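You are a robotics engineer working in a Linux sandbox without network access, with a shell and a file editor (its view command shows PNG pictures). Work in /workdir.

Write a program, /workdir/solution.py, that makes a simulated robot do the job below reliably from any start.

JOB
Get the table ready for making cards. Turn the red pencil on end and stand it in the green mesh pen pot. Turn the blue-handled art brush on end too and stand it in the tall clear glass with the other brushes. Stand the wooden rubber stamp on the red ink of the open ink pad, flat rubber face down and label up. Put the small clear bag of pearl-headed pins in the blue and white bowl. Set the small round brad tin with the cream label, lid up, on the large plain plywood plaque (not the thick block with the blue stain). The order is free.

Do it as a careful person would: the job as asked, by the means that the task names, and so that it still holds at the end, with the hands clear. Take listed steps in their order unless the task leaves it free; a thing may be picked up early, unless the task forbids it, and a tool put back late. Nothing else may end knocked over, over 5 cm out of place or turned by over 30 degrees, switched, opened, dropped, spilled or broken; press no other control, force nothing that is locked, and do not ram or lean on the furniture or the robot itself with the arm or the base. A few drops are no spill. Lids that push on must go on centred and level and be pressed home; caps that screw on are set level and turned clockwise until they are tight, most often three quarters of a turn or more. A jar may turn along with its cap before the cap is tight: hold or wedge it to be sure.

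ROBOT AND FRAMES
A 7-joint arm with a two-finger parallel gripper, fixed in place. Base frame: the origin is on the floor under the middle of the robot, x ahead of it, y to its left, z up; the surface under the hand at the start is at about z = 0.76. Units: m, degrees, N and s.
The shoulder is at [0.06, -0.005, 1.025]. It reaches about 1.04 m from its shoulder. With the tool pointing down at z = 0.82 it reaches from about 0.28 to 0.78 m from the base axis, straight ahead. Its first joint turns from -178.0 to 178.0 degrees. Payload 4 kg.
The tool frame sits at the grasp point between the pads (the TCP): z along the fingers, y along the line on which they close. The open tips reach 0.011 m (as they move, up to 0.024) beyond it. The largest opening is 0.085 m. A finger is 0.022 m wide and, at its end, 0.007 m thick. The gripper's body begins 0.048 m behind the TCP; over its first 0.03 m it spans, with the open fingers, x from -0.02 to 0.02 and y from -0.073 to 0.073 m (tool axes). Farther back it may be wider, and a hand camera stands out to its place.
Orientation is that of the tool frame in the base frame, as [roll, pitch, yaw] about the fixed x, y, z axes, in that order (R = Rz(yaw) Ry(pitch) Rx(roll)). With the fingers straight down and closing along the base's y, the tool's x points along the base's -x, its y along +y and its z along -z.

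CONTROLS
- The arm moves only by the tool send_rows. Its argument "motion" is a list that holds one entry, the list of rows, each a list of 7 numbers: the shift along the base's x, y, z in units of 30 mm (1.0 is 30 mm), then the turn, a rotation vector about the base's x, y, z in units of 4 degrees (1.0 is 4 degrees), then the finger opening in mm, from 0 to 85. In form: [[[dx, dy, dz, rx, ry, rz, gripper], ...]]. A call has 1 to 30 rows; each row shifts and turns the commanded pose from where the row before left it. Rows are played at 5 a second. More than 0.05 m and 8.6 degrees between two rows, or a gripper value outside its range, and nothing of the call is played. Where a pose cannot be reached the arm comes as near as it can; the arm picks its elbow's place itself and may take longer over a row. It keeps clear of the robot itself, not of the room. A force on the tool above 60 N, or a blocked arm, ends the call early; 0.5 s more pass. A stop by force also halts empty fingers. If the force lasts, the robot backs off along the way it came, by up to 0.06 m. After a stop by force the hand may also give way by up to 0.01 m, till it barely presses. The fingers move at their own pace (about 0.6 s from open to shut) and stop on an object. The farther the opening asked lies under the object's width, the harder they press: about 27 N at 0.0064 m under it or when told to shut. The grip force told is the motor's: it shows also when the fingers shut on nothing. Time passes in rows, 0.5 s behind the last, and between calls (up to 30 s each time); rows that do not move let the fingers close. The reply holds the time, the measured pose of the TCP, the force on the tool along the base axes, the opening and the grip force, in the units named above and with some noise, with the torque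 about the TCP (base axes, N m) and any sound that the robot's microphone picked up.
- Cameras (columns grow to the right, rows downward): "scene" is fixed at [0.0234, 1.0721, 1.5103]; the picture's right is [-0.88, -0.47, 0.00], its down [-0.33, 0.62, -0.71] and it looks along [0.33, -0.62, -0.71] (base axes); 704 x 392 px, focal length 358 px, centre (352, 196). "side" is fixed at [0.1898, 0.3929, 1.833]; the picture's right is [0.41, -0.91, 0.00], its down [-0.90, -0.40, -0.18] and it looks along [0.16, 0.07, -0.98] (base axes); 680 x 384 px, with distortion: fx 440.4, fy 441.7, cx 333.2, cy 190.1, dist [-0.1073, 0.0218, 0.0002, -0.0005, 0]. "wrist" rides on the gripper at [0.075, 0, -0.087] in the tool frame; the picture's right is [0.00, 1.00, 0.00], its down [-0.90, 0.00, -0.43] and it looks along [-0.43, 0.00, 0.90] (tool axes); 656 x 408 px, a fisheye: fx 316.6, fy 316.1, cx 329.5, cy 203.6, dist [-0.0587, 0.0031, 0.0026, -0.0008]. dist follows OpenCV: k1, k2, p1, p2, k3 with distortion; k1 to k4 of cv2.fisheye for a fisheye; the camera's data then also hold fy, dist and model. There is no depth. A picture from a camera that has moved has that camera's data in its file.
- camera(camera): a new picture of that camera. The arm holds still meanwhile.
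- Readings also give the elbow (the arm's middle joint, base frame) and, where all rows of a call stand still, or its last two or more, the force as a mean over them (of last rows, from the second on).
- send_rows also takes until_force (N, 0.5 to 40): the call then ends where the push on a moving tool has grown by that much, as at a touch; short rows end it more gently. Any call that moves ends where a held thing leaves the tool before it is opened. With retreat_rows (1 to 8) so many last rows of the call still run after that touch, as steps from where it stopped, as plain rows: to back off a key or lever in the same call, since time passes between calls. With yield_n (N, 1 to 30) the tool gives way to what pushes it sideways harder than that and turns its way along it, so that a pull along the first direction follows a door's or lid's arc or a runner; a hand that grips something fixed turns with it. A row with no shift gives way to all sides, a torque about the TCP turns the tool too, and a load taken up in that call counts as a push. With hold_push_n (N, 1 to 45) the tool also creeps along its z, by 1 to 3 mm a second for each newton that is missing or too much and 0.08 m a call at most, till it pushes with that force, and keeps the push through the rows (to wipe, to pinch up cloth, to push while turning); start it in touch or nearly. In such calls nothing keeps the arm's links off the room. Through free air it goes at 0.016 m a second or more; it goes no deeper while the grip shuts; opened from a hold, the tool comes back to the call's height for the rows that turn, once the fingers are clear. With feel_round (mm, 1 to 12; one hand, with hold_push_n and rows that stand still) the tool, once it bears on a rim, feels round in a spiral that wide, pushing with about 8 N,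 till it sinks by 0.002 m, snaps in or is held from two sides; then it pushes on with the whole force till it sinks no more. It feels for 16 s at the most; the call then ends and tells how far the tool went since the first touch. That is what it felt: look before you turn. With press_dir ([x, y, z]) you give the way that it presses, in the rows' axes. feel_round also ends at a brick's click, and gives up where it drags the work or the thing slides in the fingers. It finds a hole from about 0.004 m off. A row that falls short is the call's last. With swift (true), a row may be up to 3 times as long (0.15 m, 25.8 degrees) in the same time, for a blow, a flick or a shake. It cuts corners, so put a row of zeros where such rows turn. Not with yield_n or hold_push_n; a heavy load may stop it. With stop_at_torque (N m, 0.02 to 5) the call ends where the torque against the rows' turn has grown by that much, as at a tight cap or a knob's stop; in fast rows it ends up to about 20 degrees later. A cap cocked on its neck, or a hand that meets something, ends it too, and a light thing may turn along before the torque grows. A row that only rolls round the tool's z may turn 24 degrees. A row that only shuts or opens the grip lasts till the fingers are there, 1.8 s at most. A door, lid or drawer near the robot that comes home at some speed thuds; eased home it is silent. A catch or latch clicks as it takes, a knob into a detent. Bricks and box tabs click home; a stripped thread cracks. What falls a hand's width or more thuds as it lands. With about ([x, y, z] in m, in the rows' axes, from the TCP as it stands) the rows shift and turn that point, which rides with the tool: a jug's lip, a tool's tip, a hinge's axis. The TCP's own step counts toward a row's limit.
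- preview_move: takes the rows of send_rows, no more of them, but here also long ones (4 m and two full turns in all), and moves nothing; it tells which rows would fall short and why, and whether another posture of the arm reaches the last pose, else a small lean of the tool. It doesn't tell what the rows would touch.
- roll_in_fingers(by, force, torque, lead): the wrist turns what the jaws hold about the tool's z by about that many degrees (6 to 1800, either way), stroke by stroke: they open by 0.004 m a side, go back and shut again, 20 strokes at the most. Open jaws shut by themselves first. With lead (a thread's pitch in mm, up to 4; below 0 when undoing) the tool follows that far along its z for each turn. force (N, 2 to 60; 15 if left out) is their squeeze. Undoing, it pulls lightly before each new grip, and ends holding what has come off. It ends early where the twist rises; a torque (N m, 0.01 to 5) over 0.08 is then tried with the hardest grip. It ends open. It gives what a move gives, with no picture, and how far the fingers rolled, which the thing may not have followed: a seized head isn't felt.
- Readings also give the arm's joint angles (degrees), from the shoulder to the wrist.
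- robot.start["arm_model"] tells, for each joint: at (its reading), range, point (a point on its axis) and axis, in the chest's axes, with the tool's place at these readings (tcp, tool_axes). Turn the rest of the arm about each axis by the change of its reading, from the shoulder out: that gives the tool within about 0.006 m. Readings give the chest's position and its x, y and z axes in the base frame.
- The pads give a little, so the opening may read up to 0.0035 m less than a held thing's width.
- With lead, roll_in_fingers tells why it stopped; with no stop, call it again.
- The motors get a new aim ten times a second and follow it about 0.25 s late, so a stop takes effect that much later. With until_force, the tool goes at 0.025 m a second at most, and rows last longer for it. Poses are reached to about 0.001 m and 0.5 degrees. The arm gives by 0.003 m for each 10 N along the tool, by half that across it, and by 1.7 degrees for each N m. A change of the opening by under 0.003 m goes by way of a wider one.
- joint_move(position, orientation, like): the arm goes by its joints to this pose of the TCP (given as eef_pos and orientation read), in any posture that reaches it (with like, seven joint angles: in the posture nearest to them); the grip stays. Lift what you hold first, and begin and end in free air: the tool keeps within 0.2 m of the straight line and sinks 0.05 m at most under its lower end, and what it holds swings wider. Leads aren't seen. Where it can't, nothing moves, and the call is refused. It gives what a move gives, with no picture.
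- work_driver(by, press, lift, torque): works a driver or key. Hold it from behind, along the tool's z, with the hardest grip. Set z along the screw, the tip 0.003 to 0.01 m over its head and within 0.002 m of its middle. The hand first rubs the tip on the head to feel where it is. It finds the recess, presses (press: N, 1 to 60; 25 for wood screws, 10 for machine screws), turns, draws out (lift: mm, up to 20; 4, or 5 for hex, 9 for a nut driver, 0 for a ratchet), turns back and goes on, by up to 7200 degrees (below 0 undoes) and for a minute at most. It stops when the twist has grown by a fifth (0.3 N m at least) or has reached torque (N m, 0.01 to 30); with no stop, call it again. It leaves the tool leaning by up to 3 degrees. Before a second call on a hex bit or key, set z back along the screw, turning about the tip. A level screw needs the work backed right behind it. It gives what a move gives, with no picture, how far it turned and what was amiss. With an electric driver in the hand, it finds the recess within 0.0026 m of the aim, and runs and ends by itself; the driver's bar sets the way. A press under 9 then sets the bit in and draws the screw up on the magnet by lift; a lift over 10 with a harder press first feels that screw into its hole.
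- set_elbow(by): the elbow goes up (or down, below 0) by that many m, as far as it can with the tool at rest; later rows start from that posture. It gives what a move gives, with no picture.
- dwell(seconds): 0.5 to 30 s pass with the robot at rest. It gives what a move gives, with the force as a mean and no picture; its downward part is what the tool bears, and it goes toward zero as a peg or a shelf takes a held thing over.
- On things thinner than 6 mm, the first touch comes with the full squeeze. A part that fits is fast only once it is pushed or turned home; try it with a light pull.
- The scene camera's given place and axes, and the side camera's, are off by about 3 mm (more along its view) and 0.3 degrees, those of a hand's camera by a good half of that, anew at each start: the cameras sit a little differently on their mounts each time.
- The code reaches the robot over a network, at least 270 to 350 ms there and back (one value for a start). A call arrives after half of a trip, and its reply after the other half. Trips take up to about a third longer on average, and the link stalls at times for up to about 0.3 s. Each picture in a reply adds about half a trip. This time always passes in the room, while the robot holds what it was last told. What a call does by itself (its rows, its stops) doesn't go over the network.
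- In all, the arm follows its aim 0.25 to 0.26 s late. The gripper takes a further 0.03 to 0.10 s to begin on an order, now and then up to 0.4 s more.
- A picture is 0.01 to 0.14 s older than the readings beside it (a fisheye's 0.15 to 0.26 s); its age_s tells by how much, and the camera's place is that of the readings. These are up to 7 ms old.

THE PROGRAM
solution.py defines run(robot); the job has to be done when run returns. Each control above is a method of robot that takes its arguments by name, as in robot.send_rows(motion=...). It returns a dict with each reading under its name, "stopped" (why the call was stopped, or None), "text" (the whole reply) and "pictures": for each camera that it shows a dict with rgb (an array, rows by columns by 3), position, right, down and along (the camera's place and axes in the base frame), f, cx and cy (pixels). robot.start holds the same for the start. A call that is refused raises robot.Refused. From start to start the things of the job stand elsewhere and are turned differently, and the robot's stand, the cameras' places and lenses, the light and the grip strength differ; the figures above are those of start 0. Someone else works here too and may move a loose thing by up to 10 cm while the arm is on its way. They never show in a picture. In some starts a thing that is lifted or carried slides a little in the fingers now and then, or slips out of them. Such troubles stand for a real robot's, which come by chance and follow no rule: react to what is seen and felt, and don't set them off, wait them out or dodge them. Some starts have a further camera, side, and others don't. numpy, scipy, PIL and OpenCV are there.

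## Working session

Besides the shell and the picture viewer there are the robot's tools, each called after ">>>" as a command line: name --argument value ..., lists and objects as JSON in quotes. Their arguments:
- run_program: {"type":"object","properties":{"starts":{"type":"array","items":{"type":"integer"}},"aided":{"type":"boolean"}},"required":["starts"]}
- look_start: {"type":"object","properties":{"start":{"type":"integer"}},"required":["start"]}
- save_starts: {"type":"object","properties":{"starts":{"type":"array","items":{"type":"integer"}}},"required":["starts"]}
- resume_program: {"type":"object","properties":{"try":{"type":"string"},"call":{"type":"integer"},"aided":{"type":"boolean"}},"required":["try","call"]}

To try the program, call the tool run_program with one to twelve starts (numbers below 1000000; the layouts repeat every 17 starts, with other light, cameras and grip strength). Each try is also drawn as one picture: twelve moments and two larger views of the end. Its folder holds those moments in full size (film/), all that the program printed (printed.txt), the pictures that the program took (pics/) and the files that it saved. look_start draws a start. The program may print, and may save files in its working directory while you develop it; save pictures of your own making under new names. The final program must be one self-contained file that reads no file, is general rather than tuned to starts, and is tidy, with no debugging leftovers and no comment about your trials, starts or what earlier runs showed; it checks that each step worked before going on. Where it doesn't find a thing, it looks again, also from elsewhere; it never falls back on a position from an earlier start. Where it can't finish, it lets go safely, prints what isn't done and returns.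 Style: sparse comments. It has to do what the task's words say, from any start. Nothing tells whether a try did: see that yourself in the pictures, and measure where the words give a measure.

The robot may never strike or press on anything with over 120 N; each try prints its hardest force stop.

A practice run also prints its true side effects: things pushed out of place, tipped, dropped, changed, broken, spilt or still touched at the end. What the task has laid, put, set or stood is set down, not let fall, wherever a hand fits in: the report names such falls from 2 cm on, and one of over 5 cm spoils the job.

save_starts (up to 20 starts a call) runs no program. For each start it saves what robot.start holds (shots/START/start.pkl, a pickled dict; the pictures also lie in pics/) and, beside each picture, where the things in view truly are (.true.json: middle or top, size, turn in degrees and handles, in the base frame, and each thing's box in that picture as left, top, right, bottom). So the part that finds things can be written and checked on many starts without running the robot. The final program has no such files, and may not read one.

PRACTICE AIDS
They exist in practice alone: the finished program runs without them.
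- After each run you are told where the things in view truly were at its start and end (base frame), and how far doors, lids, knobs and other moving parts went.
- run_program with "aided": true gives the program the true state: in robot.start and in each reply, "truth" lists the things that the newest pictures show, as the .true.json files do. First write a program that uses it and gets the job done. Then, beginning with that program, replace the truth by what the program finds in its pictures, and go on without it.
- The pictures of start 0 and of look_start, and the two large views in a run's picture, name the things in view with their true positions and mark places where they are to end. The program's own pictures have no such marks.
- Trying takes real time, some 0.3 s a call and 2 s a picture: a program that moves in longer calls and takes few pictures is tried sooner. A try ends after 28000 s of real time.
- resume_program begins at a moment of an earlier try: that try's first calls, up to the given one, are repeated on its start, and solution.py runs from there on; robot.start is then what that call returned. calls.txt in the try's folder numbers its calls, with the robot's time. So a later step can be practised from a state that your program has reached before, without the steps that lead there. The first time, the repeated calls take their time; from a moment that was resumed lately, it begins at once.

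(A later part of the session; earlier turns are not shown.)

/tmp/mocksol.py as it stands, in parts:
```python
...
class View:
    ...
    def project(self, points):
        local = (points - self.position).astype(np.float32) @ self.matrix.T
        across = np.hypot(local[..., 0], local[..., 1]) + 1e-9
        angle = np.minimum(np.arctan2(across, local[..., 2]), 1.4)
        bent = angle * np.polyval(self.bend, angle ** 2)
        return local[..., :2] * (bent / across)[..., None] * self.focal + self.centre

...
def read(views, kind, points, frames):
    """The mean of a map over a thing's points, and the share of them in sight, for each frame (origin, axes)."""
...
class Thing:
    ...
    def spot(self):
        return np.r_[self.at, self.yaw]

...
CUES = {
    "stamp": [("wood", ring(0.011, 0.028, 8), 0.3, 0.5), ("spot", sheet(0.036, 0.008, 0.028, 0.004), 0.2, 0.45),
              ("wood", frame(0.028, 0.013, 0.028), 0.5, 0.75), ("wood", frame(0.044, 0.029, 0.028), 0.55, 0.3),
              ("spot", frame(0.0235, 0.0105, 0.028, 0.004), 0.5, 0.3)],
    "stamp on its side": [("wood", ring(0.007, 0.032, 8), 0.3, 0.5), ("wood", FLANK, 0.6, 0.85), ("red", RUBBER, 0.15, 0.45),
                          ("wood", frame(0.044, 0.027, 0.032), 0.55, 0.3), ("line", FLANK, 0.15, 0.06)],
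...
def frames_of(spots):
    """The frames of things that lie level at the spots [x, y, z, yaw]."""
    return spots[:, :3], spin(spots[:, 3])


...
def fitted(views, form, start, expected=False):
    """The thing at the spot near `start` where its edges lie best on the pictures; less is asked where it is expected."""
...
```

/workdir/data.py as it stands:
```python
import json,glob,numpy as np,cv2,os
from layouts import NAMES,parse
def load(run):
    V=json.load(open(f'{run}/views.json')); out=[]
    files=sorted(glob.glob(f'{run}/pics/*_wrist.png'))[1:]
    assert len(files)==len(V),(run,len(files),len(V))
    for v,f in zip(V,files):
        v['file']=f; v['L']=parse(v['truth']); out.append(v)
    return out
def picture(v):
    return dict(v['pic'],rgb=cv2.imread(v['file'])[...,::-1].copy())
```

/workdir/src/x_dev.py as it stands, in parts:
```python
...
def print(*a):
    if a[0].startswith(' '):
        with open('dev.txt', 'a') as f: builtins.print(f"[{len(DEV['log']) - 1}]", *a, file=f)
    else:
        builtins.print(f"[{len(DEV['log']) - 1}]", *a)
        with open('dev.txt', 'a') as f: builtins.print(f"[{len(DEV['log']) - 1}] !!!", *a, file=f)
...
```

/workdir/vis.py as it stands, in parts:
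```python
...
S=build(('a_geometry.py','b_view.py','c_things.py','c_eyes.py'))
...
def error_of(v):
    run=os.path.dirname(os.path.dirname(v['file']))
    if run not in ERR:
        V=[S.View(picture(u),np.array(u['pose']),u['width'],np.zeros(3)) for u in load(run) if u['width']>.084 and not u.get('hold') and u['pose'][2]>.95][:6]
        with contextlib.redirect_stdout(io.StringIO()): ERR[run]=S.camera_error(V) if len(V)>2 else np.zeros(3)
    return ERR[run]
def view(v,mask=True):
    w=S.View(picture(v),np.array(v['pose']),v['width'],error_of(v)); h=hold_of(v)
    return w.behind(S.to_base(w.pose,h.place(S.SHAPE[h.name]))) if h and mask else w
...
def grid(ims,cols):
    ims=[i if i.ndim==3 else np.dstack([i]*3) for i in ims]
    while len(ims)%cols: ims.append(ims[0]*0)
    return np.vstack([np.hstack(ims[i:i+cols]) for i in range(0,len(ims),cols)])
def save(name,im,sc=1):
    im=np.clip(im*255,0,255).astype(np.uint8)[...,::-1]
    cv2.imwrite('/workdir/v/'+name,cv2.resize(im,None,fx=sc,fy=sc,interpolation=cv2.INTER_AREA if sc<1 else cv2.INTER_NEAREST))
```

>>> run_program --starts '[306,307,308,309,310,311]'

```text
start 306: the program ran to its end; ended at 506 s after 259 calls; force stops 0; side effects: none; picture: runs/018_start306/film.png
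truly, at the start (base frame, m): pencil middle [0.325, 0.491, 0.764], turned 104.0 degrees; pen pot middle [0.459, 0.439, 0.809], turned -123.0 degrees; art brush middle [0.364, 0.278, 0.765], turned 53.0 degrees; tall glass middle [0.625, 0.22, 0.835], turned 149.0 degrees; rubber stamp middle [0.513, 0.315, 0.774], turned -85.0 degrees; ink pad top [0.745, 0.423, 0.774], turned -170.0 degrees; bag of pearl pins middle [0.429, 0.625, 0.783], turned -104.0 degrees; cereal bowl middle [0.379, 0.755, 0.79], turned 4.0 degrees; round brad tin middle [0.606, 0.572, 0.769], turned -138.0 degrees; plywood plaque middle [0.228, 0.767, 0.764], turned 171.0 degrees; art brush middle [0.605, 0.225, 0.886], turned 168.0 degrees; art brush middle [0.605, 0.213, 0.886], turned -161.0 degrees; art brush middle [0.629, 0.2, 0.884], turned -116.0 degrees; cream mount board middle [0.5, 0.1, 0.761], turned -81.0 degrees; grey mount board middle [0.595, 0.1, 0.761], turned -97.0 degrees
truly, at the end (base frame, m): pencil middle [0.478, 0.464, 0.849], turned -131.0 degrees; pen pot middle [0.459, 0.439, 0.809], turned -123.0 degrees; art brush middle [0.638, 0.236, 0.886], turned 48.0 degrees; tall glass middle [0.625, 0.22, 0.835], turned 149.0 degrees; rubber stamp middle [0.745, 0.424, 0.788], turned 9.0 degrees; ink pad top [0.745, 0.423, 0.774], turned -170.0 degrees; bag of pearl pins middle [0.38, 0.757, 0.804], turned -23.0 degrees; cereal bowl middle [0.379, 0.755, 0.79], turned 4.0 degrees; round brad tin middle [0.228, 0.768, 0.778], turned -107.0 degrees; plywood plaque middle [0.228, 0.767, 0.764], turned 171.0 degrees; art brush middle [0.605, 0.225, 0.886], turned 168.0 degrees; ink pad middle [0.751, 0.387, 0.768], turned -170.0 degrees; art brush middle [0.605,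 0.213, 0.886], turned -161.0 degrees; yarn pompom middle [0.804, 0.572, 0.917], turned -91.0 degrees; art brush middle [0.629, 0.2, 0.884], turned -116.0 degrees; right chest handle middle [0.855, 0.55, 0.895], turned to 70.0 degrees (shut -50.0, open 78.0)
truly, parts that move: right chest buckle turns from 170 (shut) to 0 (open) degrees: 22 at the start, 22 to 22 on the way, 22 at the end; right chest handle turns from -50 (shut) to 78 (open) degrees: 70 at the start, 70 to 70 on the way, 70 at the end; charm organiser right clip turns from 0 (shut) to 100 (open) degrees: -0 at the start, -0 to -0 on the way, -0 at the end
brush: the brush is not seen where it was
All five things are in their places.

start 307: the program ran to its end; ended at 628 s after 321 calls; force stops 0; side effects: none; picture: runs/018_start307/film.png
truly, at the start (base frame, m): pencil middle [0.249, 0.319, 0.764], turned 161.0 degrees; pen pot middle [0.463, 0.382, 0.809], turned 179.0 degrees; art brush middle [0.394, 0.182, 0.765], turned 85.0 degrees; tall glass middle [0.53, 0.155, 0.835], turned -138.0 degrees; rubber stamp middle [0.635, 0.406, 0.774], turned 28.0 degrees; ink pad top [0.762, 0.323, 0.774], turned -58.0 degrees; bag of pearl pins middle [0.494, 0.523, 0.783], turned 30.0 degrees; cereal bowl middle [0.406, 0.78, 0.79], turned -169.0 degrees; round brad tin middle [0.606, 0.522, 0.769], turned -138.0 degrees; plywood plaque middle [0.213, 0.427, 0.764], turned 86.0 degrees
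truly, at the end (base frame, m): pencil middle [0.485, 0.404, 0.85], turned -141.0 degrees; pen pot middle [0.463, 0.382, 0.809], turned 179.0 degrees; art brush middle [0.522, 0.175, 0.886], turned 114.0 degrees; tall glass middle [0.53, 0.155, 0.835], turned -138.0 degrees; rubber stamp middle [0.762, 0.323, 0.788], turned -58.0 degrees; ink pad top [0.763, 0.323, 0.774], turned -58.0 degrees; bag of pearl pins middle [0.407, 0.782, 0.804], turned -24.0 degrees; cereal bowl middle [0.406, 0.78, 0.79], turned -169.0 degrees; round brad tin middle [0.214, 0.427, 0.778], turned -111.0 degrees; plywood plaque middle [0.213, 0.427, 0.764], turned 86.0 degrees; ink pad middle [0.793, 0.342, 0.768], turned -58.0 degrees; art brush middle [0.55, 0.153, 0.884], turned -44.0 degrees; art brush middle [0.531, 0.133, 0.886], turned -89.0 degrees; yarn pompom middle [0.804, 0.522, 0.917], turned -91.0 degrees; mount board gift tag middle [0.78, 0.17, 0.761], turned -62.0 degrees; art brush middle [0.519, 0.137, 0.886], turned -120.0 degrees
truly, parts that move: right chest handle turns from -50 (shut) to 78 (open) degrees: 70 at the start, 70 to 70 on the way, 70 at the end; right chest buckle turns from 170 (shut) to 0 (open) degrees: 22 at the start, 22 to 22 on the way, 22 at the end; charm organiser right clip turns from 0 (shut) to 100 (open) degrees: -0 at the start, -0 to -0 on the way, -0 at the end
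pencil: the pencil has slipped out of the fingers
pencil: a move was stopped (stopped in row 1: the held thing left the tool; the commanded pose is now the measured one)
pencil: things have been moved
pencil: things have been moved
pencil: a move was stopped (stopped in row 12: the held thing left the tool; the commanded pose is now the measured one)
All five things are in their places.

start 308: the program ran to its end; ended at 486 s after 262 calls; force stops 0; side effects: none; picture: runs/018_start308/film.png
truly, at the start (base frame, m): pencil middle [0.294, 0.394, 0.764], turned -28.0 degrees; pen pot middle [0.448, 0.391, 0.809], turned -117.0 degrees; art brush middle [0.303, 0.161, 0.765], turned -80.0 degrees; tall glass middle [0.537, 0.112, 0.835], turned 9.0 degrees; rubber stamp middle [0.441, 0.209, 0.774], turned 2.0 degrees; ink pad top [0.613, 0.294, 0.774], turned -135.0 degrees; bag of pearl pins middle [0.463, 0.573, 0.783], turned -80.0 degrees; cereal bowl middle [0.381, 0.771, 0.79], turned 63.0 degrees; round brad tin middle [0.606, 0.472, 0.769], turned -138.0 degrees; plywood plaque middle [0.369, 0.538, 0.764], turned -94.0 degrees
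truly, at the end (base frame, m): pencil middle [0.475, 0.408, 0.849], turned -146.0 degrees; pen pot middle [0.448, 0.391, 0.809], turned -117.0 degrees; art brush middle [0.526, 0.093, 0.886], turned -125.0 degrees; tall glass middle [0.537, 0.112, 0.835], turned 9.0 degrees; rubber stamp middle [0.612, 0.296, 0.788], turned 45.0 degrees; ink pad top [0.614, 0.295, 0.774], turned -135.0 degrees; bag of pearl pins middle [0.382, 0.772, 0.804], turned -30.0 degrees; cereal bowl middle [0.381, 0.771, 0.79], turned 63.0 degrees; round brad tin middle [0.369, 0.536, 0.778], turned -119.0 degrees; plywood plaque middle [0.369, 0.538, 0.764], turned -94.0 degrees; art brush middle [0.548, 0.13, 0.886], turned 58.0 degrees; art brush middle [0.556, 0.121, 0.886], turned 27.0 degrees; art brush middle [0.521, 0.124, 0.884], turned 103.0 degrees; ink pad middle [0.639, 0.269, 0.768], turned -135.0 degrees; single brad card middle [0.703, 0.468, 0.762], turned -81.0 degrees; yarn pompom middle [0.804, 0.472, 0.917], turned -91.0 degrees
truly, parts that move: charm organiser right clip turns from 0 (shut) to 100 (open) degrees: -0 at the start, -0 to -0 on the way, -0 at the end
stamp: a move was stopped (stopped in row 7: the held thing left the tool; the commanded pose is now the measured one)
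brush: things have been moved
pencil: a move was stopped (stopped in row 7: the held thing left the tool; the commanded pose is now the measured one)
All five things are in their places.

start 309: the program ran to its end; ended at 445 s after 237 calls; force stops 0; side effects: none; picture: runs/018_start309/film.png
truly, at the start (base frame, m): pencil middle [0.297, -0.148, 0.764], turned 99.0 degrees; pen pot middle [0.681, -0.045, 0.809], turned 2.0 degrees; art brush middle [0.506, 0.014, 0.765], turned -19.0 degrees; tall glass middle [0.806, -0.108, 0.835], turned 5.0 degrees; rubber stamp middle [0.587, -0.087, 0.774], turned -34.0 degrees; ink pad top [0.81, 0.07, 0.774], turned -179.0 degrees; bag of pearl pins middle [0.441, 0.273, 0.783], turned 173.0 degrees; cereal bowl middle [0.421, 0.63, 0.79], turned 2.0 degrees; round brad tin middle [0.706, 0.221, 0.769], turned -138.0 degrees; plywood plaque middle [0.461, 0.408, 0.764], turned -122.0 degrees
truly, at the end (base frame, m): pencil middle [0.713, -0.045, 0.85], turned 168.0 degrees; pen pot middle [0.681, -0.045, 0.809], turned 2.0 degrees; art brush middle [0.793, -0.124, 0.885], turned -142.0 degrees; tall glass middle [0.806, -0.108, 0.835], turned 5.0 degrees; rubber stamp middle [0.811, 0.072, 0.788], turned 0.0 degrees; ink pad top [0.81, 0.07, 0.774], turned -179.0 degrees; bag of pearl pins middle [0.42, 0.632, 0.804], turned -30.0 degrees; cereal bowl middle [0.421, 0.63, 0.79], turned 2.0 degrees; round brad tin middle [0.46, 0.408, 0.778], turned -111.0 degrees; plywood plaque middle [0.461, 0.408, 0.764], turned -122.0 degrees; art brush middle [0.791, -0.095, 0.884], turned 99.0 degrees; art brush middle [0.819, -0.091, 0.886], turned 54.0 degrees; art brush middle [0.825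, -0.1, 0.886], turned 23.0 degrees; ink pad middle [0.81, 0.034, 0.768], turned -179.0 degrees; yarn pompom middle [0.904, 0.221, 0.917], turned -91.0 degrees; right chest handle middle [0.955, 0.2, 0.895], turned to 70.0 degrees (shut -50.0, open 78.0)
truly, parts that move: right chest buckle turns from 170 (shut) to 0 (open) degrees: 22 at the start, 22 to 22 on the way, 22 at the end; charm organiser right clip turns from 0 (shut) to 100 (open) degrees: -0 at the start, -0 to -0 on the way, -0 at the end; charm organiser lid turns from 0 (shut) to 165 (open) degrees: -0 at the start, -0 to -0 on the way, -0 at the end; charm organiser left clip turns from 0 (shut) to 100 (open) degrees: -0 at the start, -0 to -0 on the way, -0 at the end; right chest handle turns from -50 (shut) to 78 (open) degrees: 70 at the start, 70 to 70 on the way, 70 at the end; press lever turns from 0 (shut) to 95 (open) degrees: -0 at the start, -0 to -0 on the way, -0 at the end
All five things are in their places.

start 310: the program ran to its end; ended at 1425 s after 904 calls; force stops 0; side effects: none; picture: runs/018_start310/film.png
truly, at the start (base frame, m): pencil middle [0.394, 0.301, 0.764], turned 78.0 degrees; pen pot middle [0.49, 0.306, 0.809], turned -93.0 degrees; art brush middle [0.318, 0.285, 0.765], turned 84.0 degrees; tall glass middle [0.516, 0.131, 0.835], turned -82.0 degrees; rubber stamp middle [0.47, 0.22, 0.774], turned -90.0 degrees; ink pad top [0.676, 0.279, 0.774], turned 93.0 degrees; bag of pearl pins middle [0.485, 0.437, 0.783], turned 115.0 degrees; cereal bowl middle [0.386, 0.697, 0.79], turned 166.0 degrees; round brad tin middle [0.606, 0.472, 0.769], turned -138.0 degrees; plywood plaque middle [0.236, 0.52, 0.764], turned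 -79.0 degrees; art brush middle [0.529, 0.146, 0.884], turned 13.0 degrees; art brush middle [0.525, 0.112, 0.886], turned -64.0 degrees; art brush middle [0.534, 0.119, 0.886], turned -33.0 degrees
truly, at the end (base frame, m): pencil middle [0.52, 0.32, 0.85], turned -158.0 degrees; pen pot middle [0.491, 0.306, 0.809], turned -93.0 degrees; art brush middle [0.496, 0.135, 0.885], turned 171.0 degrees; tall glass middle [0.516, 0.131, 0.835], turned -82.0 degrees; rubber stamp middle [0.678, 0.279, 0.788], turned -87.0 degrees; ink pad top [0.677, 0.279, 0.774], turned 93.0 degrees; bag of pearl pins middle [0.387, 0.698, 0.804], turned -29.0 degrees; cereal bowl middle [0.386, 0.697, 0.79], turned 166.0 degrees; round brad tin middle [0.606, 0.472, 0.769], turned -138.0 degrees; plywood plaque middle [0.236, 0.52, 0.764], turned -79.0 degrees; art brush middle [0.529, 0.146, 0.884], turned 12.0 degrees; art brush middle [0.534, 0.119, 0.886], turned -33.0 degrees; art brush middle [0.525, 0.112, 0.886], turned -64.0 degrees; ink pad middle [0.641, 0.277, 0.768], turned 93.0 degrees; brad middle [0.6, 0.449, 0.768], turned 75.0 degrees; brad tin lid middle [0.606, 0.472, 0.777], turned -138.0 degrees
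truly, parts that move: charm organiser right clip turns from 0 (shut) to 100 (open) degrees: -0 at the start, -0 to -0 on the way, -0 at the end
tin: not found: tin
tin: not found: tin
tin: not found: tin
tin: not found: tin
tin: not found: tin
tin: not found: tin
tin: not found: tin
pencil: things have been moved
tin: not found: tin
tin: not found: tin
tin: not found: tin
tin: not found: tin
tin: not found: tin
tin: not found: tin
tin: not found: tin
Not done: the tin is not in its place at the plaque.

start 311: the program ran to its end; ended at 447 s after 227 calls; force stops 0; side effects: none; picture: runs/018_start311/film.png
truly, at the start (base frame, m): pencil middle [0.241, 0.18, 0.764], turned 57.0 degrees; pen pot middle [0.443, 0.402, 0.809], turned 40.0 degrees; art brush middle [0.354, 0.451, 0.765], turned 98.0 degrees; tall glass middle [0.607, 0.176, 0.835], turned -158.0 degrees; rubber stamp middle [0.498, 0.211, 0.774], turned -78.0 degrees; ink pad top [0.632, 0.314, 0.774], turned -82.0 degrees; bag of pearl pins middle [0.491, 0.559, 0.783], turned -78.0 degrees; cereal bowl middle [0.248, 0.882, 0.79], turned -175.0 degrees; round brad tin middle [0.606, 0.522, 0.769], turned -138.0 degrees; plywood plaque middle [0.271, 0.705, 0.764], turned 124.0 degrees; art brush middle [0.591, 0.163, 0.886], turned -140.0 degrees; art brush middle [0.6, 0.155, 0.886], turned -109.0 degrees; art brush middle [0.625, 0.167, 0.884], turned -64.0 degrees; cream mount board middle [0.5, 0.05, 0.761], turned -81.0 degrees; grey mount board middle [0.595, 0.05, 0.761], turned -97.0 degrees; ink pad middle [0.668, 0.319, 0.768], turned -82.0 degrees
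truly, at the end (base frame, m): pencil middle [0.466, 0.423, 0.849], turned 48.0 degrees; pen pot middle [0.443, 0.402, 0.809], turned 40.0 degrees; art brush middle [0.604, 0.197, 0.885], turned 86.0 degrees; tall glass middle [0.607, 0.176, 0.835], turned -158.0 degrees; rubber stamp middle [0.633, 0.312, 0.788], turned -82.0 degrees; ink pad top [0.633, 0.314, 0.774], turned -81.0 degrees; bag of pearl pins middle [0.25, 0.884, 0.804], turned -12.0 degrees; cereal bowl middle [0.249, 0.881, 0.79], turned -175.0 degrees; round brad tin middle [0.272, 0.704, 0.778], turned -108.0 degrees; plywood plaque middle [0.271, 0.705, 0.764], turned 124.0 degrees; art brush middle [0.591, 0.163, 0.886], turned -140.0 degrees; art brush middle [0.625, 0.167, 0.884], turned -64.0 degrees; art brush middle [0.6, 0.155, 0.886], turned -109.0 degrees; ink pad middle [0.669, 0.32, 0.768], turned -81.0 degrees; yarn pompom middle [0.804, 0.522, 0.917], turned -91.0 degrees; single brad card middle [0.703, 0.518, 0.762], turned -81.0 degrees
truly, parts that move: charm organiser right clip turns from 0 (shut) to 100 (open) degrees: -0 at the start, -0 to -0 on the way, -0 at the end; charm organiser left clip turns from 0 (shut) to 100 (open) degrees: -0 at the start, -0 to -0 on the way, -0 at the end
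All five things are in their places.
```

```bash
cd /workdir && ls runs/018_start310 runs/018_start310/pics | head -24; cat runs/018_start310/pics/$(ls runs/018_start310/pics | grep wrist.json | sed -n 3p); echo; head -12 runs/018_start310/calls.txt | cut -c1-260
```

```text
runs/018_start310:
calls.txt
film
film.png
pics
printed.txt
solution.py

runs/018_start310/pics:
000_scene.json
000_scene.png
000_side.json
000_side.png
000_wrist.json
000_wrist.png
003_wrist.json
003_wrist.png
007_wrist.json
007_wrist.png
010_wrist.json
010_wrist.png
014_wrist.json
014_wrist.png
017_wrist.json
{"position": [0.3791, 0.3408, 1.2202], "right": [1.0, -0.0011, -0.0026], "down": [-0.0011, -0.9991, -0.0438], "along": [-0.0026, 0.0438, -0.9991], "f": 316.6, "cx": 329.5, "cy": 203.6, "fy": 316.1, "dist": [-0.0587, 0.0031, 0.0026, -0.0008], "model": "fisheye", "age_s": 0.182}
1 0.4 s preview_move
2 3.6 s send_rows
3 4.0 s camera
4 4.7 s preview_move
5 7.2 s send_rows
6 7.6 s camera
7 8.2 s preview_move
8 10.5 s send_rows
9 10.8 s camera
10 11.5 s preview_move
11 14.3 s send_rows
12 14.7 s camera
```

```bash
cd /workdir && export OMP_NUM_THREADS=1 OPENBLAS_NUM_THREADS=1; cat >> data.py <<'E'
def load_plain(run):
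    """views of a run without views.json; the width is taken as open"""
    from scipy.spatial.transform import Rotation
    out=[]
    for f in sorted(glob.glob(f'{run}/pics/*_wrist.png'))[1:]:
        c=json.load(open(f[:-3]+'json')); r,d,a=(np.array(c[k]) for k in ('right','down','along'))
        s,k=.4302,.9027; M=np.column_stack([-k*d-s*a,r,-s*d+k*a]); R=Rotation.from_matrix(M); p=np.array(c['position'])-R.apply([.075,0,-.087])
        ro,pi,ya=R.as_euler('xyz',degrees=True)
        out.append(dict(file=f,pic=c,pose=[*p,ya,-pi,(ro-180+180)%360-180],width=.085,hold=None,tag='',truth=[]))
    return out
_load=load
def load(run): return _load(run) if os.path.exists(f'{run}/views.json') else load_plain(run)
E
cat > t40.py <<'E'
from vis import *
def cues(w,name,spot):
    fr=S.frames_of(spot[None]); return [round(float(S.read(w,c[0],c[1],fr)[0][0]),2) for c in S.CUES[name]]
def ortho(w,im,c,z,r=.055,n=220):
    u=np.linspace(-r,r,n); x,y=np.meshgrid(u,-u); P=np.stack([x,y,0*x],-1)+[c[0],c[1],z]
    return cv2.remap(im.astype(np.float32),w.project(P),None,cv2.INTER_LINEAR)
if __name__=='__main__':
    V=load('runs/018_start310'); c=np.array([.606,.472,.76,0]); ims=[]
    print([(x[0],x[2],x[3]) for x in S.CUES['tin']])
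    for ix in ([0],[1],[2],[5],[6],[8],[9],range(6),range(6,12)):
        W=[view(V[i]) for i in ix]; f=S.fitted(W,'tin',c)
        print(list(ix),f.spot(),round(float(f.score),2),round(float(f.seen),2),round(float(f.sharp),2),cues(W,'tin',f.spot()))
        if len(ix)==1: ims.append([ortho(W[0],m,c,.782) for m in (picture(V[ix[0]])['rgb']/255.,W[0].maps['label'],W[0].maps['light'])])
    save('a.png',grid([ims[i][k] for k in range(3) for i in range(7)],7))
E
python3 t40.py
```

```text
bash:  6862 Killed                     python3 t40.py
```

View /workdir/v/a.png

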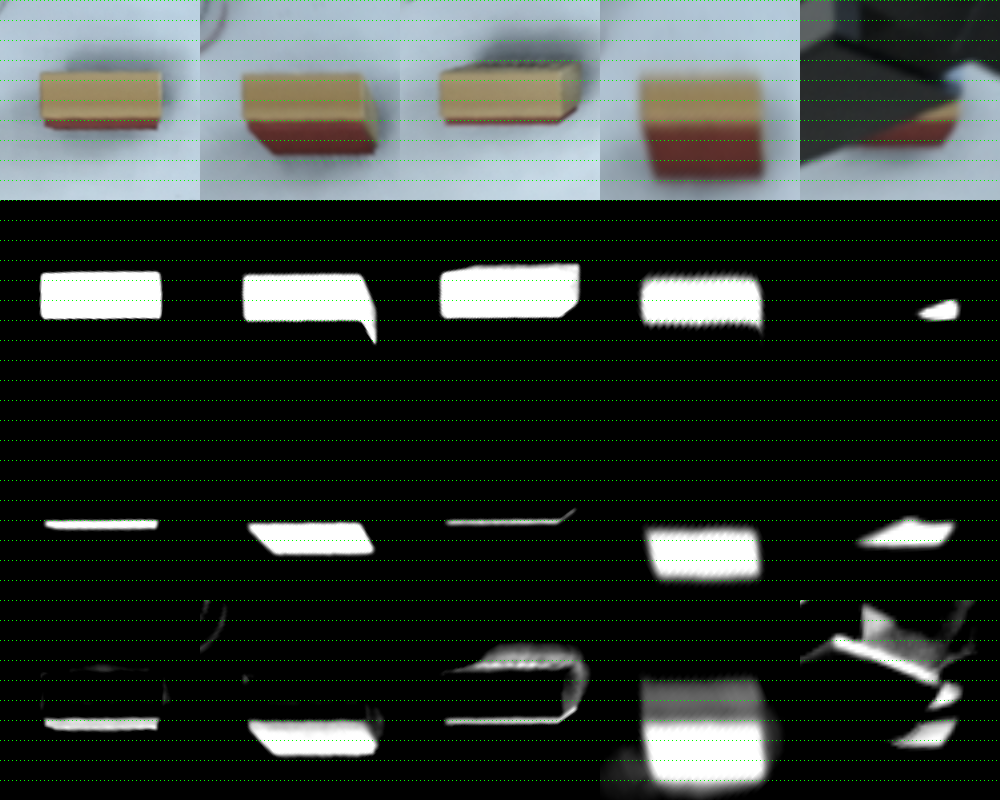

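```bash
cd /workdir && export OMP_NUM_THREADS=1 OPENBLAS_NUM_THREADS=1; sed -i "s/for u in load(run) if u\['width'\]>.084 and not u.get('hold') and u\['pose'\]\[2\]>.95\]\[:6\]/for u in load(run)[:12] if u['width']>.084 and not u.get('hold') and u['pose'][2]>.95][:6]/" vis.py; python3 t40.py
```

```text
[('label', 0.15, 0.3), ('label', 0.25, 0.55), ('wood', 0.4, 0.1), ('line', 0.07, 0.03), ('print', 0.04, 0.11), ('red', 0.25, 0.1), ('spot', 0.04, 0.14)]
[0] [0.606 0.472 0.76  0.   ] 0.0 0.0 0.0 [0.0, 0.0, 0.0, 0.0, 0.0, 0.0, 0.0]
[1] [0.6053 0.4724 0.76   0.    ] 0.0 1.0 0.15 [0.0, 0.01, 0.0, 0.0, 0.08, 0.0, 0.33]
[2] [0.6048 0.472  0.76   0.    ] 0.01 0.34 0.22 [0.09, 0.06, 0.0, 0.0, 0.0, 0.0, 0.69]
[5] [0.6063 0.4728 0.76   0.    ] 0.0 1.0 0.14 [0.0, 0.0, 0.0, 0.0, 0.09, 0.0, 0.24]
[6] [0.6041 0.4731 0.76   0.    ] 0.0 0.22 0.11 [0.0, 0.0, 0.0, 0.0, 0.0, 0.0, 0.09]
[8] [0.6057 0.4727 0.76   0.    ] 0.0 1.0 0.13 [0.0, 0.0, 0.0, 0.0, 0.14, 0.0, 0.16]
[9] [0.606 0.472 0.76  0.   ] 0.0 0.0 0.0 [0.0, 0.0, 0.0, 0.0, 0.0, 0.0, 0.0]
[0, 1, 2, 3, 4, 5] [0.606  0.4727 0.76   0.    ] 0.0 1.0 0.14 [0.0, 0.0, 0.0, 0.0, 0.08, 0.0, 0.29]
[6, 7, 8, 9, 10, 11] [0.6056 0.4727 0.76   0.    ] 0.0 1.0 0.1 [0.0, 0.0, 0.0, 0.0, 0.09, 0.0, 0.2]
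```

View /workdir/v/a.png

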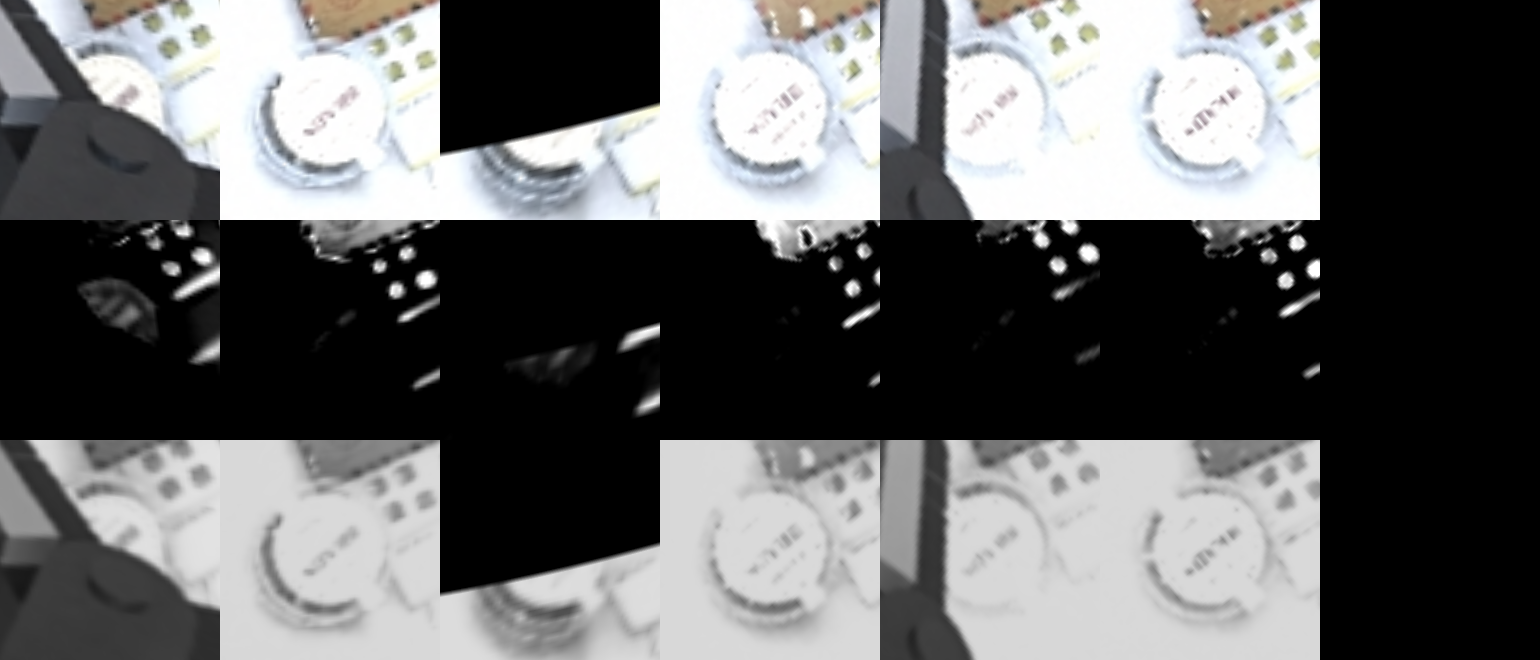

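```bash
cd /workdir && export OMP_NUM_THREADS=1 OPENBLAS_NUM_THREADS=1; ls shots | wc -l; cat > t41.py <<'E'
import glob,cv2,numpy as np
R=[]
for f in glob.glob('shots/*/pics/*wrist.png')+glob.glob('runs/*/pics/000_wrist.png'):
    im=cv2.imread(f)[40:260,150:500].astype(float); p=np.percentile(im.reshape(-1,3),75,axis=0)[::-1]
    R.append((p.mean(),f.split('/')[1],p.tolist(),round((im.min(2)>250).mean(),2),round((im.max(2)>252).mean(),2)))
R.sort(); print(len(R)); [print(r[1:]) for r in R[:5]+R[-14:]]
E
python3 t41.py; python3 - <<'E'
from vis import *
V=load('runs/018_start310'); save('a.png',grid([picture(V[i])['rgb']/255 for i in (1,5,8,15)],2))
E
```

```text
17
77
('5', [121.0, 123.0, 120.0], np.float64(0.0), np.float64(0.06))
('014_start264', [120.0, 121.0, 125.0], np.float64(0.0), np.float64(0.0))
('010_start20', [147.0, 156.0, 163.0], np.float64(0.0), np.float64(0.0))
('0', [155.0, 160.0, 162.0], np.float64(0.0), np.float64(0.0))
('002_start0', [155.0, 160.0, 162.0], np.float64(0.0), np.float64(0.0))
('010_start38', [220.0, 239.0, 255.0], np.float64(0.0), np.float64(0.44))
('12', [243.0, 239.0, 244.0], np.float64(0.05), np.float64(0.1))
('014_start257', [240.0, 246.0, 245.0], np.float64(0.05), np.float64(0.09))
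('018_start308', [240.0, 244.0, 249.0], np.float64(0.13), np.float64(0.17))
('10', [251.0, 246.0, 246.0], np.float64(0.18), np.float64(0.24))
('018_start307', [253.0, 246.0, 245.0], np.float64(0.01), np.float64(0.26))
('011_start109', [238.0, 253.0, 254.0], np.float64(0.01), np.float64(0.26))
('9', [249.0, 250.0, 255.0], np.float64(0.17), np.float64(0.49))
('4', [250.0, 255.0, 255.0], np.float64(0.22), np.float64(0.52))
('011_start118', [253.0, 254.0, 254.0], np.float64(0.29), np.float64(0.39))
('003_start3', [254.0, 255.0, 255.0], np.float64(0.35), np.float64(0.45))
('006_start3', [254.0, 255.0, 255.0], np.float64(0.35), np.float64(0.45))
('018_start310', [254.0, 255.0, 255.0], np.float64(0.34), np.float64(0.69))
('3', [254.0, 255.0, 255.0], np.float64(0.35), np.float64(0.45))
```

View /workdir/v/a.png

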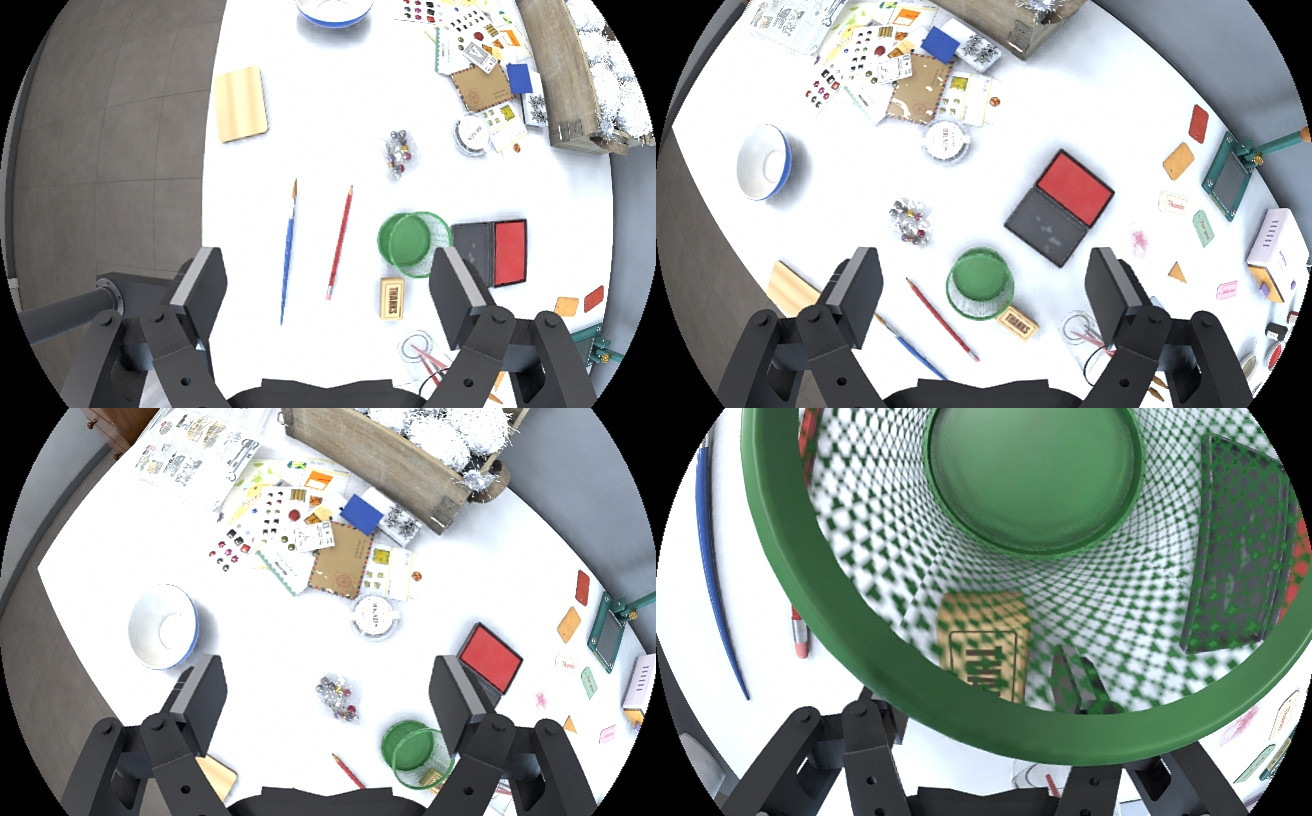

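>>> save_starts --starts '[5000,5001,5002,5003,5004,5005,5006,5007,5008,5009,5010,5011,5012,5013,5014,5015,5016,5017,5018,5019]'

```text
shots/5000: start.pkl, pics/000_scene.true.json, pics/000_wrist.true.json, pics/000_side.true.json
shots/5001: start.pkl, pics/000_scene.true.json, pics/000_wrist.true.json, pics/000_side.true.json
shots/5002: start.pkl, pics/000_scene.true.json, pics/000_wrist.true.json, pics/000_side.true.json
shots/5003: start.pkl, pics/000_scene.true.json, pics/000_wrist.true.json, pics/000_side.true.json
shots/5004: start.pkl, pics/000_scene.true.json, pics/000_wrist.true.json, pics/000_side.true.json
shots/5005: start.pkl, pics/000_scene.true.json, pics/000_wrist.true.json, pics/000_side.true.json
shots/5006: start.pkl, pics/000_scene.true.json, pics/000_wrist.true.json, pics/000_side.true.json
shots/5007: start.pkl, pics/000_scene.true.json, pics/000_wrist.true.json, pics/000_side.true.json
shots/5008: start.pkl, pics/000_scene.true.json, pics/000_wrist.true.json, pics/000_side.true.json
shots/5009: start.pkl, pics/000_scene.true.json, pics/000_wrist.true.json, pics/000_side.true.json
shots/5010: start.pkl, pics/000_scene.true.json, pics/000_wrist.true.json, pics/000_side.true.json
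shots/5011: start.pkl, pics/000_scene.true.json, pics/000_wrist.true.json, pics/000_side.true.json
shots/5012: start.pkl, pics/000_scene.true.json, pics/000_wrist.true.json, pics/000_side.true.json
shots/5013: start.pkl, pics/000_scene.true.json, pics/000_wrist.true.json, pics/000_side.true.json
shots/5014: start.pkl, pics/000_scene.true.json, pics/000_wrist.true.json, pics/000_side.true.json
shots/5015: start.pkl, pics/000_scene.true.json, pics/000_wrist.true.json, pics/000_side.true.json
shots/5016: start.pkl, pics/000_scene.true.json, pics/000_wrist.true.json, pics/000_side.true.json
shots/5017: start.pkl, pics/000_scene.true.json, pics/000_wrist.true.json, pics/000_side.true.json
shots/5018: start.pkl, pics/000_scene.true.json, pics/000_wrist.true.json, pics/000_side.true.json
shots/5019: start.pkl, pics/000_scene.true.json, pics/000_wrist.true.json, pics/000_side.true.json
```

>>> save_starts --starts '[5020,5021,5022,5023,5024,5025,5026,5027,5028,5029,5030,5031,5032,5033,5034,5035,5036,5037,5038,5039]'

```text
shots/5020: start.pkl, pics/000_scene.true.json, pics/000_wrist.true.json, pics/000_side.true.json
shots/5021: start.pkl, pics/000_scene.true.json, pics/000_wrist.true.json, pics/000_side.true.json
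shots/5022: start.pkl, pics/000_scene.true.json, pics/000_wrist.true.json, pics/000_side.true.json
shots/5023: start.pkl, pics/000_scene.true.json, pics/000_wrist.true.json, pics/000_side.true.json
shots/5024: start.pkl, pics/000_scene.true.json, pics/000_wrist.true.json, pics/000_side.true.json
shots/5025: start.pkl, pics/000_scene.true.json, pics/000_wrist.true.json, pics/000_side.true.json
shots/5026: start.pkl, pics/000_scene.true.json, pics/000_wrist.true.json, pics/000_side.true.json
shots/5027: start.pkl, pics/000_scene.true.json, pics/000_wrist.true.json, pics/000_side.true.json
shots/5028: start.pkl, pics/000_scene.true.json, pics/000_wrist.true.json, pics/000_side.true.json
shots/5029: start.pkl, pics/000_scene.true.json, pics/000_wrist.true.json, pics/000_side.true.json
shots/5030: start.pkl, pics/000_scene.true.json, pics/000_wrist.true.json, pics/000_side.true.json
shots/5031: start.pkl, pics/000_scene.true.json, pics/000_wrist.true.json, pics/000_side.true.json
shots/5032: start.pkl, pics/000_scene.true.json, pics/000_wrist.true.json, pics/000_side.true.json
shots/5033: start.pkl, pics/000_scene.true.json, pics/000_wrist.true.json, pics/000_side.true.json
shots/5034: start.pkl, pics/000_scene.true.json, pics/000_wrist.true.json, pics/000_side.true.json
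shots/5035: start.pkl, pics/000_scene.true.json, pics/000_wrist.true.json, pics/000_side.true.json
shots/5036: start.pkl, pics/000_scene.true.json, pics/000_wrist.true.json, pics/000_side.true.json
shots/5037: start.pkl, pics/000_scene.true.json, pics/000_wrist.true.json, pics/000_side.true.json
shots/5038: start.pkl, pics/000_scene.true.json, pics/000_wrist.true.json, pics/000_side.true.json
shots/5039: start.pkl, pics/000_scene.true.json, pics/000_wrist.true.json, pics/000_side.true.json
```

>>> save_starts --starts '[5040,5041,5042,5043,5044,5045,5046,5047,5048,5049,5050,5051,5052,5053,5054,5055,5056,5057,5058,5059]'

```text
shots/5040: start.pkl, pics/000_scene.true.json, pics/000_wrist.true.json, pics/000_side.true.json
shots/5041: start.pkl, pics/000_scene.true.json, pics/000_wrist.true.json, pics/000_side.true.json
shots/5042: start.pkl, pics/000_scene.true.json, pics/000_wrist.true.json, pics/000_side.true.json
shots/5043: start.pkl, pics/000_scene.true.json, pics/000_wrist.true.json, pics/000_side.true.json
shots/5044: start.pkl, pics/000_scene.true.json, pics/000_wrist.true.json, pics/000_side.true.json
shots/5045: start.pkl, pics/000_scene.true.json, pics/000_wrist.true.json, pics/000_side.true.json
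shots/5046: start.pkl, pics/000_scene.true.json, pics/000_wrist.true.json, pics/000_side.true.json
shots/5047: start.pkl, pics/000_scene.true.json, pics/000_wrist.true.json, pics/000_side.true.json
shots/5048: start.pkl, pics/000_scene.true.json, pics/000_wrist.true.json, pics/000_side.true.json
shots/5049: start.pkl, pics/000_scene.true.json, pics/000_wrist.true.json, pics/000_side.true.json
shots/5050: start.pkl, pics/000_scene.true.json, pics/000_wrist.true.json, pics/000_side.true.json
shots/5051: start.pkl, pics/000_scene.true.json, pics/000_wrist.true.json, pics/000_side.true.json
shots/5052: start.pkl, pics/000_scene.true.json, pics/000_wrist.true.json, pics/000_side.true.json
shots/5053: start.pkl, pics/000_scene.true.json, pics/000_wrist.true.json, pics/000_side.true.json
shots/5054: start.pkl, pics/000_scene.true.json, pics/000_wrist.true.json, pics/000_side.true.json
shots/5055: start.pkl, pics/000_scene.true.json, pics/000_wrist.true.json, pics/000_side.true.json
shots/5056: start.pkl, pics/000_scene.true.json, pics/000_wrist.true.json, pics/000_side.true.json
shots/5057: start.pkl, pics/000_scene.true.json, pics/000_wrist.true.json, pics/000_side.true.json
shots/5058: start.pkl, pics/000_scene.true.json, pics/000_wrist.true.json, pics/000_side.true.json
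shots/5059: start.pkl, pics/000_scene.true.json, pics/000_wrist.true.json, pics/000_side.true.json
```

```bash
cd /workdir && export OMP_NUM_THREADS=1 OPENBLAS_NUM_THREADS=1; cat > t41.py <<'E'
import glob,cv2,numpy as np
R=[]
for f in glob.glob('shots/*/pics/*wrist.png')+glob.glob('runs/01[0-9]*/pics/000_wrist.png'):
    full=cv2.imread(f); im=full[40:260,150:500].astype(float); p=np.percentile(im.reshape(-1,3),70,axis=0)[::-1]
    R.append((round(float((im.min(2)>248).mean()),2),round(p.mean()),f.split('/')[1],p.tolist(),f))
R.sort(); print(len(R), [r[1] for r in R]); [print(r[:4]) for r in R[:3]+R[-12:]]
ims=[cv2.resize(cv2.imread(r[4]),None,fx=.6,fy=.6,interpolation=cv2.INTER_AREA) for r in R[:3]+R[-9:]]
cv2.imwrite('v/a.png',np.vstack([np.hstack(ims[i:i+4]) for i in (0,4,8)]))
E
python3 t41.py
```

```text
127 [108, 116, 116, 118, 140, 155, 158, 160, 163, 164, 165, 166, 168, 172, 175, 176, 177, 177, 177, 177, 178, 180, 180, 181, 181, 181, 182, 182, 183, 183, 184, 185, 186, 186, 187, 188, 189, 189, 190, 190, 190, 190, 190, 190, 191, 191, 191, 192, 192, 192, 192, 195, 195, 196, 196, 196, 196, 197, 197, 197, 198, 199, 199, 200, 201, 202, 203, 204, 204, 204, 205, 205, 206, 208, 208, 209, 210, 210, 210, 211, 213, 214, 215, 216, 216, 217, 218, 219, 219, 220, 221, 221, 222, 222, 223, 223, 224, 224, 224, 225, 229, 231, 232, 232, 232, 235, 235, 236, 233, 247, 234, 160, 239, 242, 244, 125, 243, 243, 250, 174, 253, 253, 254, 254, 254, 254, 255]
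(0.0, 108, '5009', [114.0, 109.0, 100.0])
(0.0, 116, '5', [115.0, 118.0, 115.0])
(0.0, 116, '5024', [120.0, 118.0, 109.0])
(0.15, 125, '011_start114', [132.0, 125.0, 119.0])
(0.15, 243, '018_start308', [238.0, 242.0, 248.0])
(0.21, 243, '10', [245.0, 241.0, 242.0])
(0.23, 250, '9', [247.0, 248.0, 255.0])
(0.25, 174, '5028', [181.0, 172.0, 170.0])
(0.26, 253, '4', [248.0, 255.0, 255.0])
(0.33, 253, '011_start118', [251.0, 254.0, 253.0])
(0.35, 254, '5007', [254.0, 254.0, 254.0])
(0.38, 254, '3', [254.0, 254.0, 255.0])
(0.38, 254, '5005', [254.0, 254.0, 254.0])
(0.4, 254, '018_start310', [252.0, 255.0, 255.0])
(0.44, 255, '5056', [255.0, 255.0, 255.0])
```

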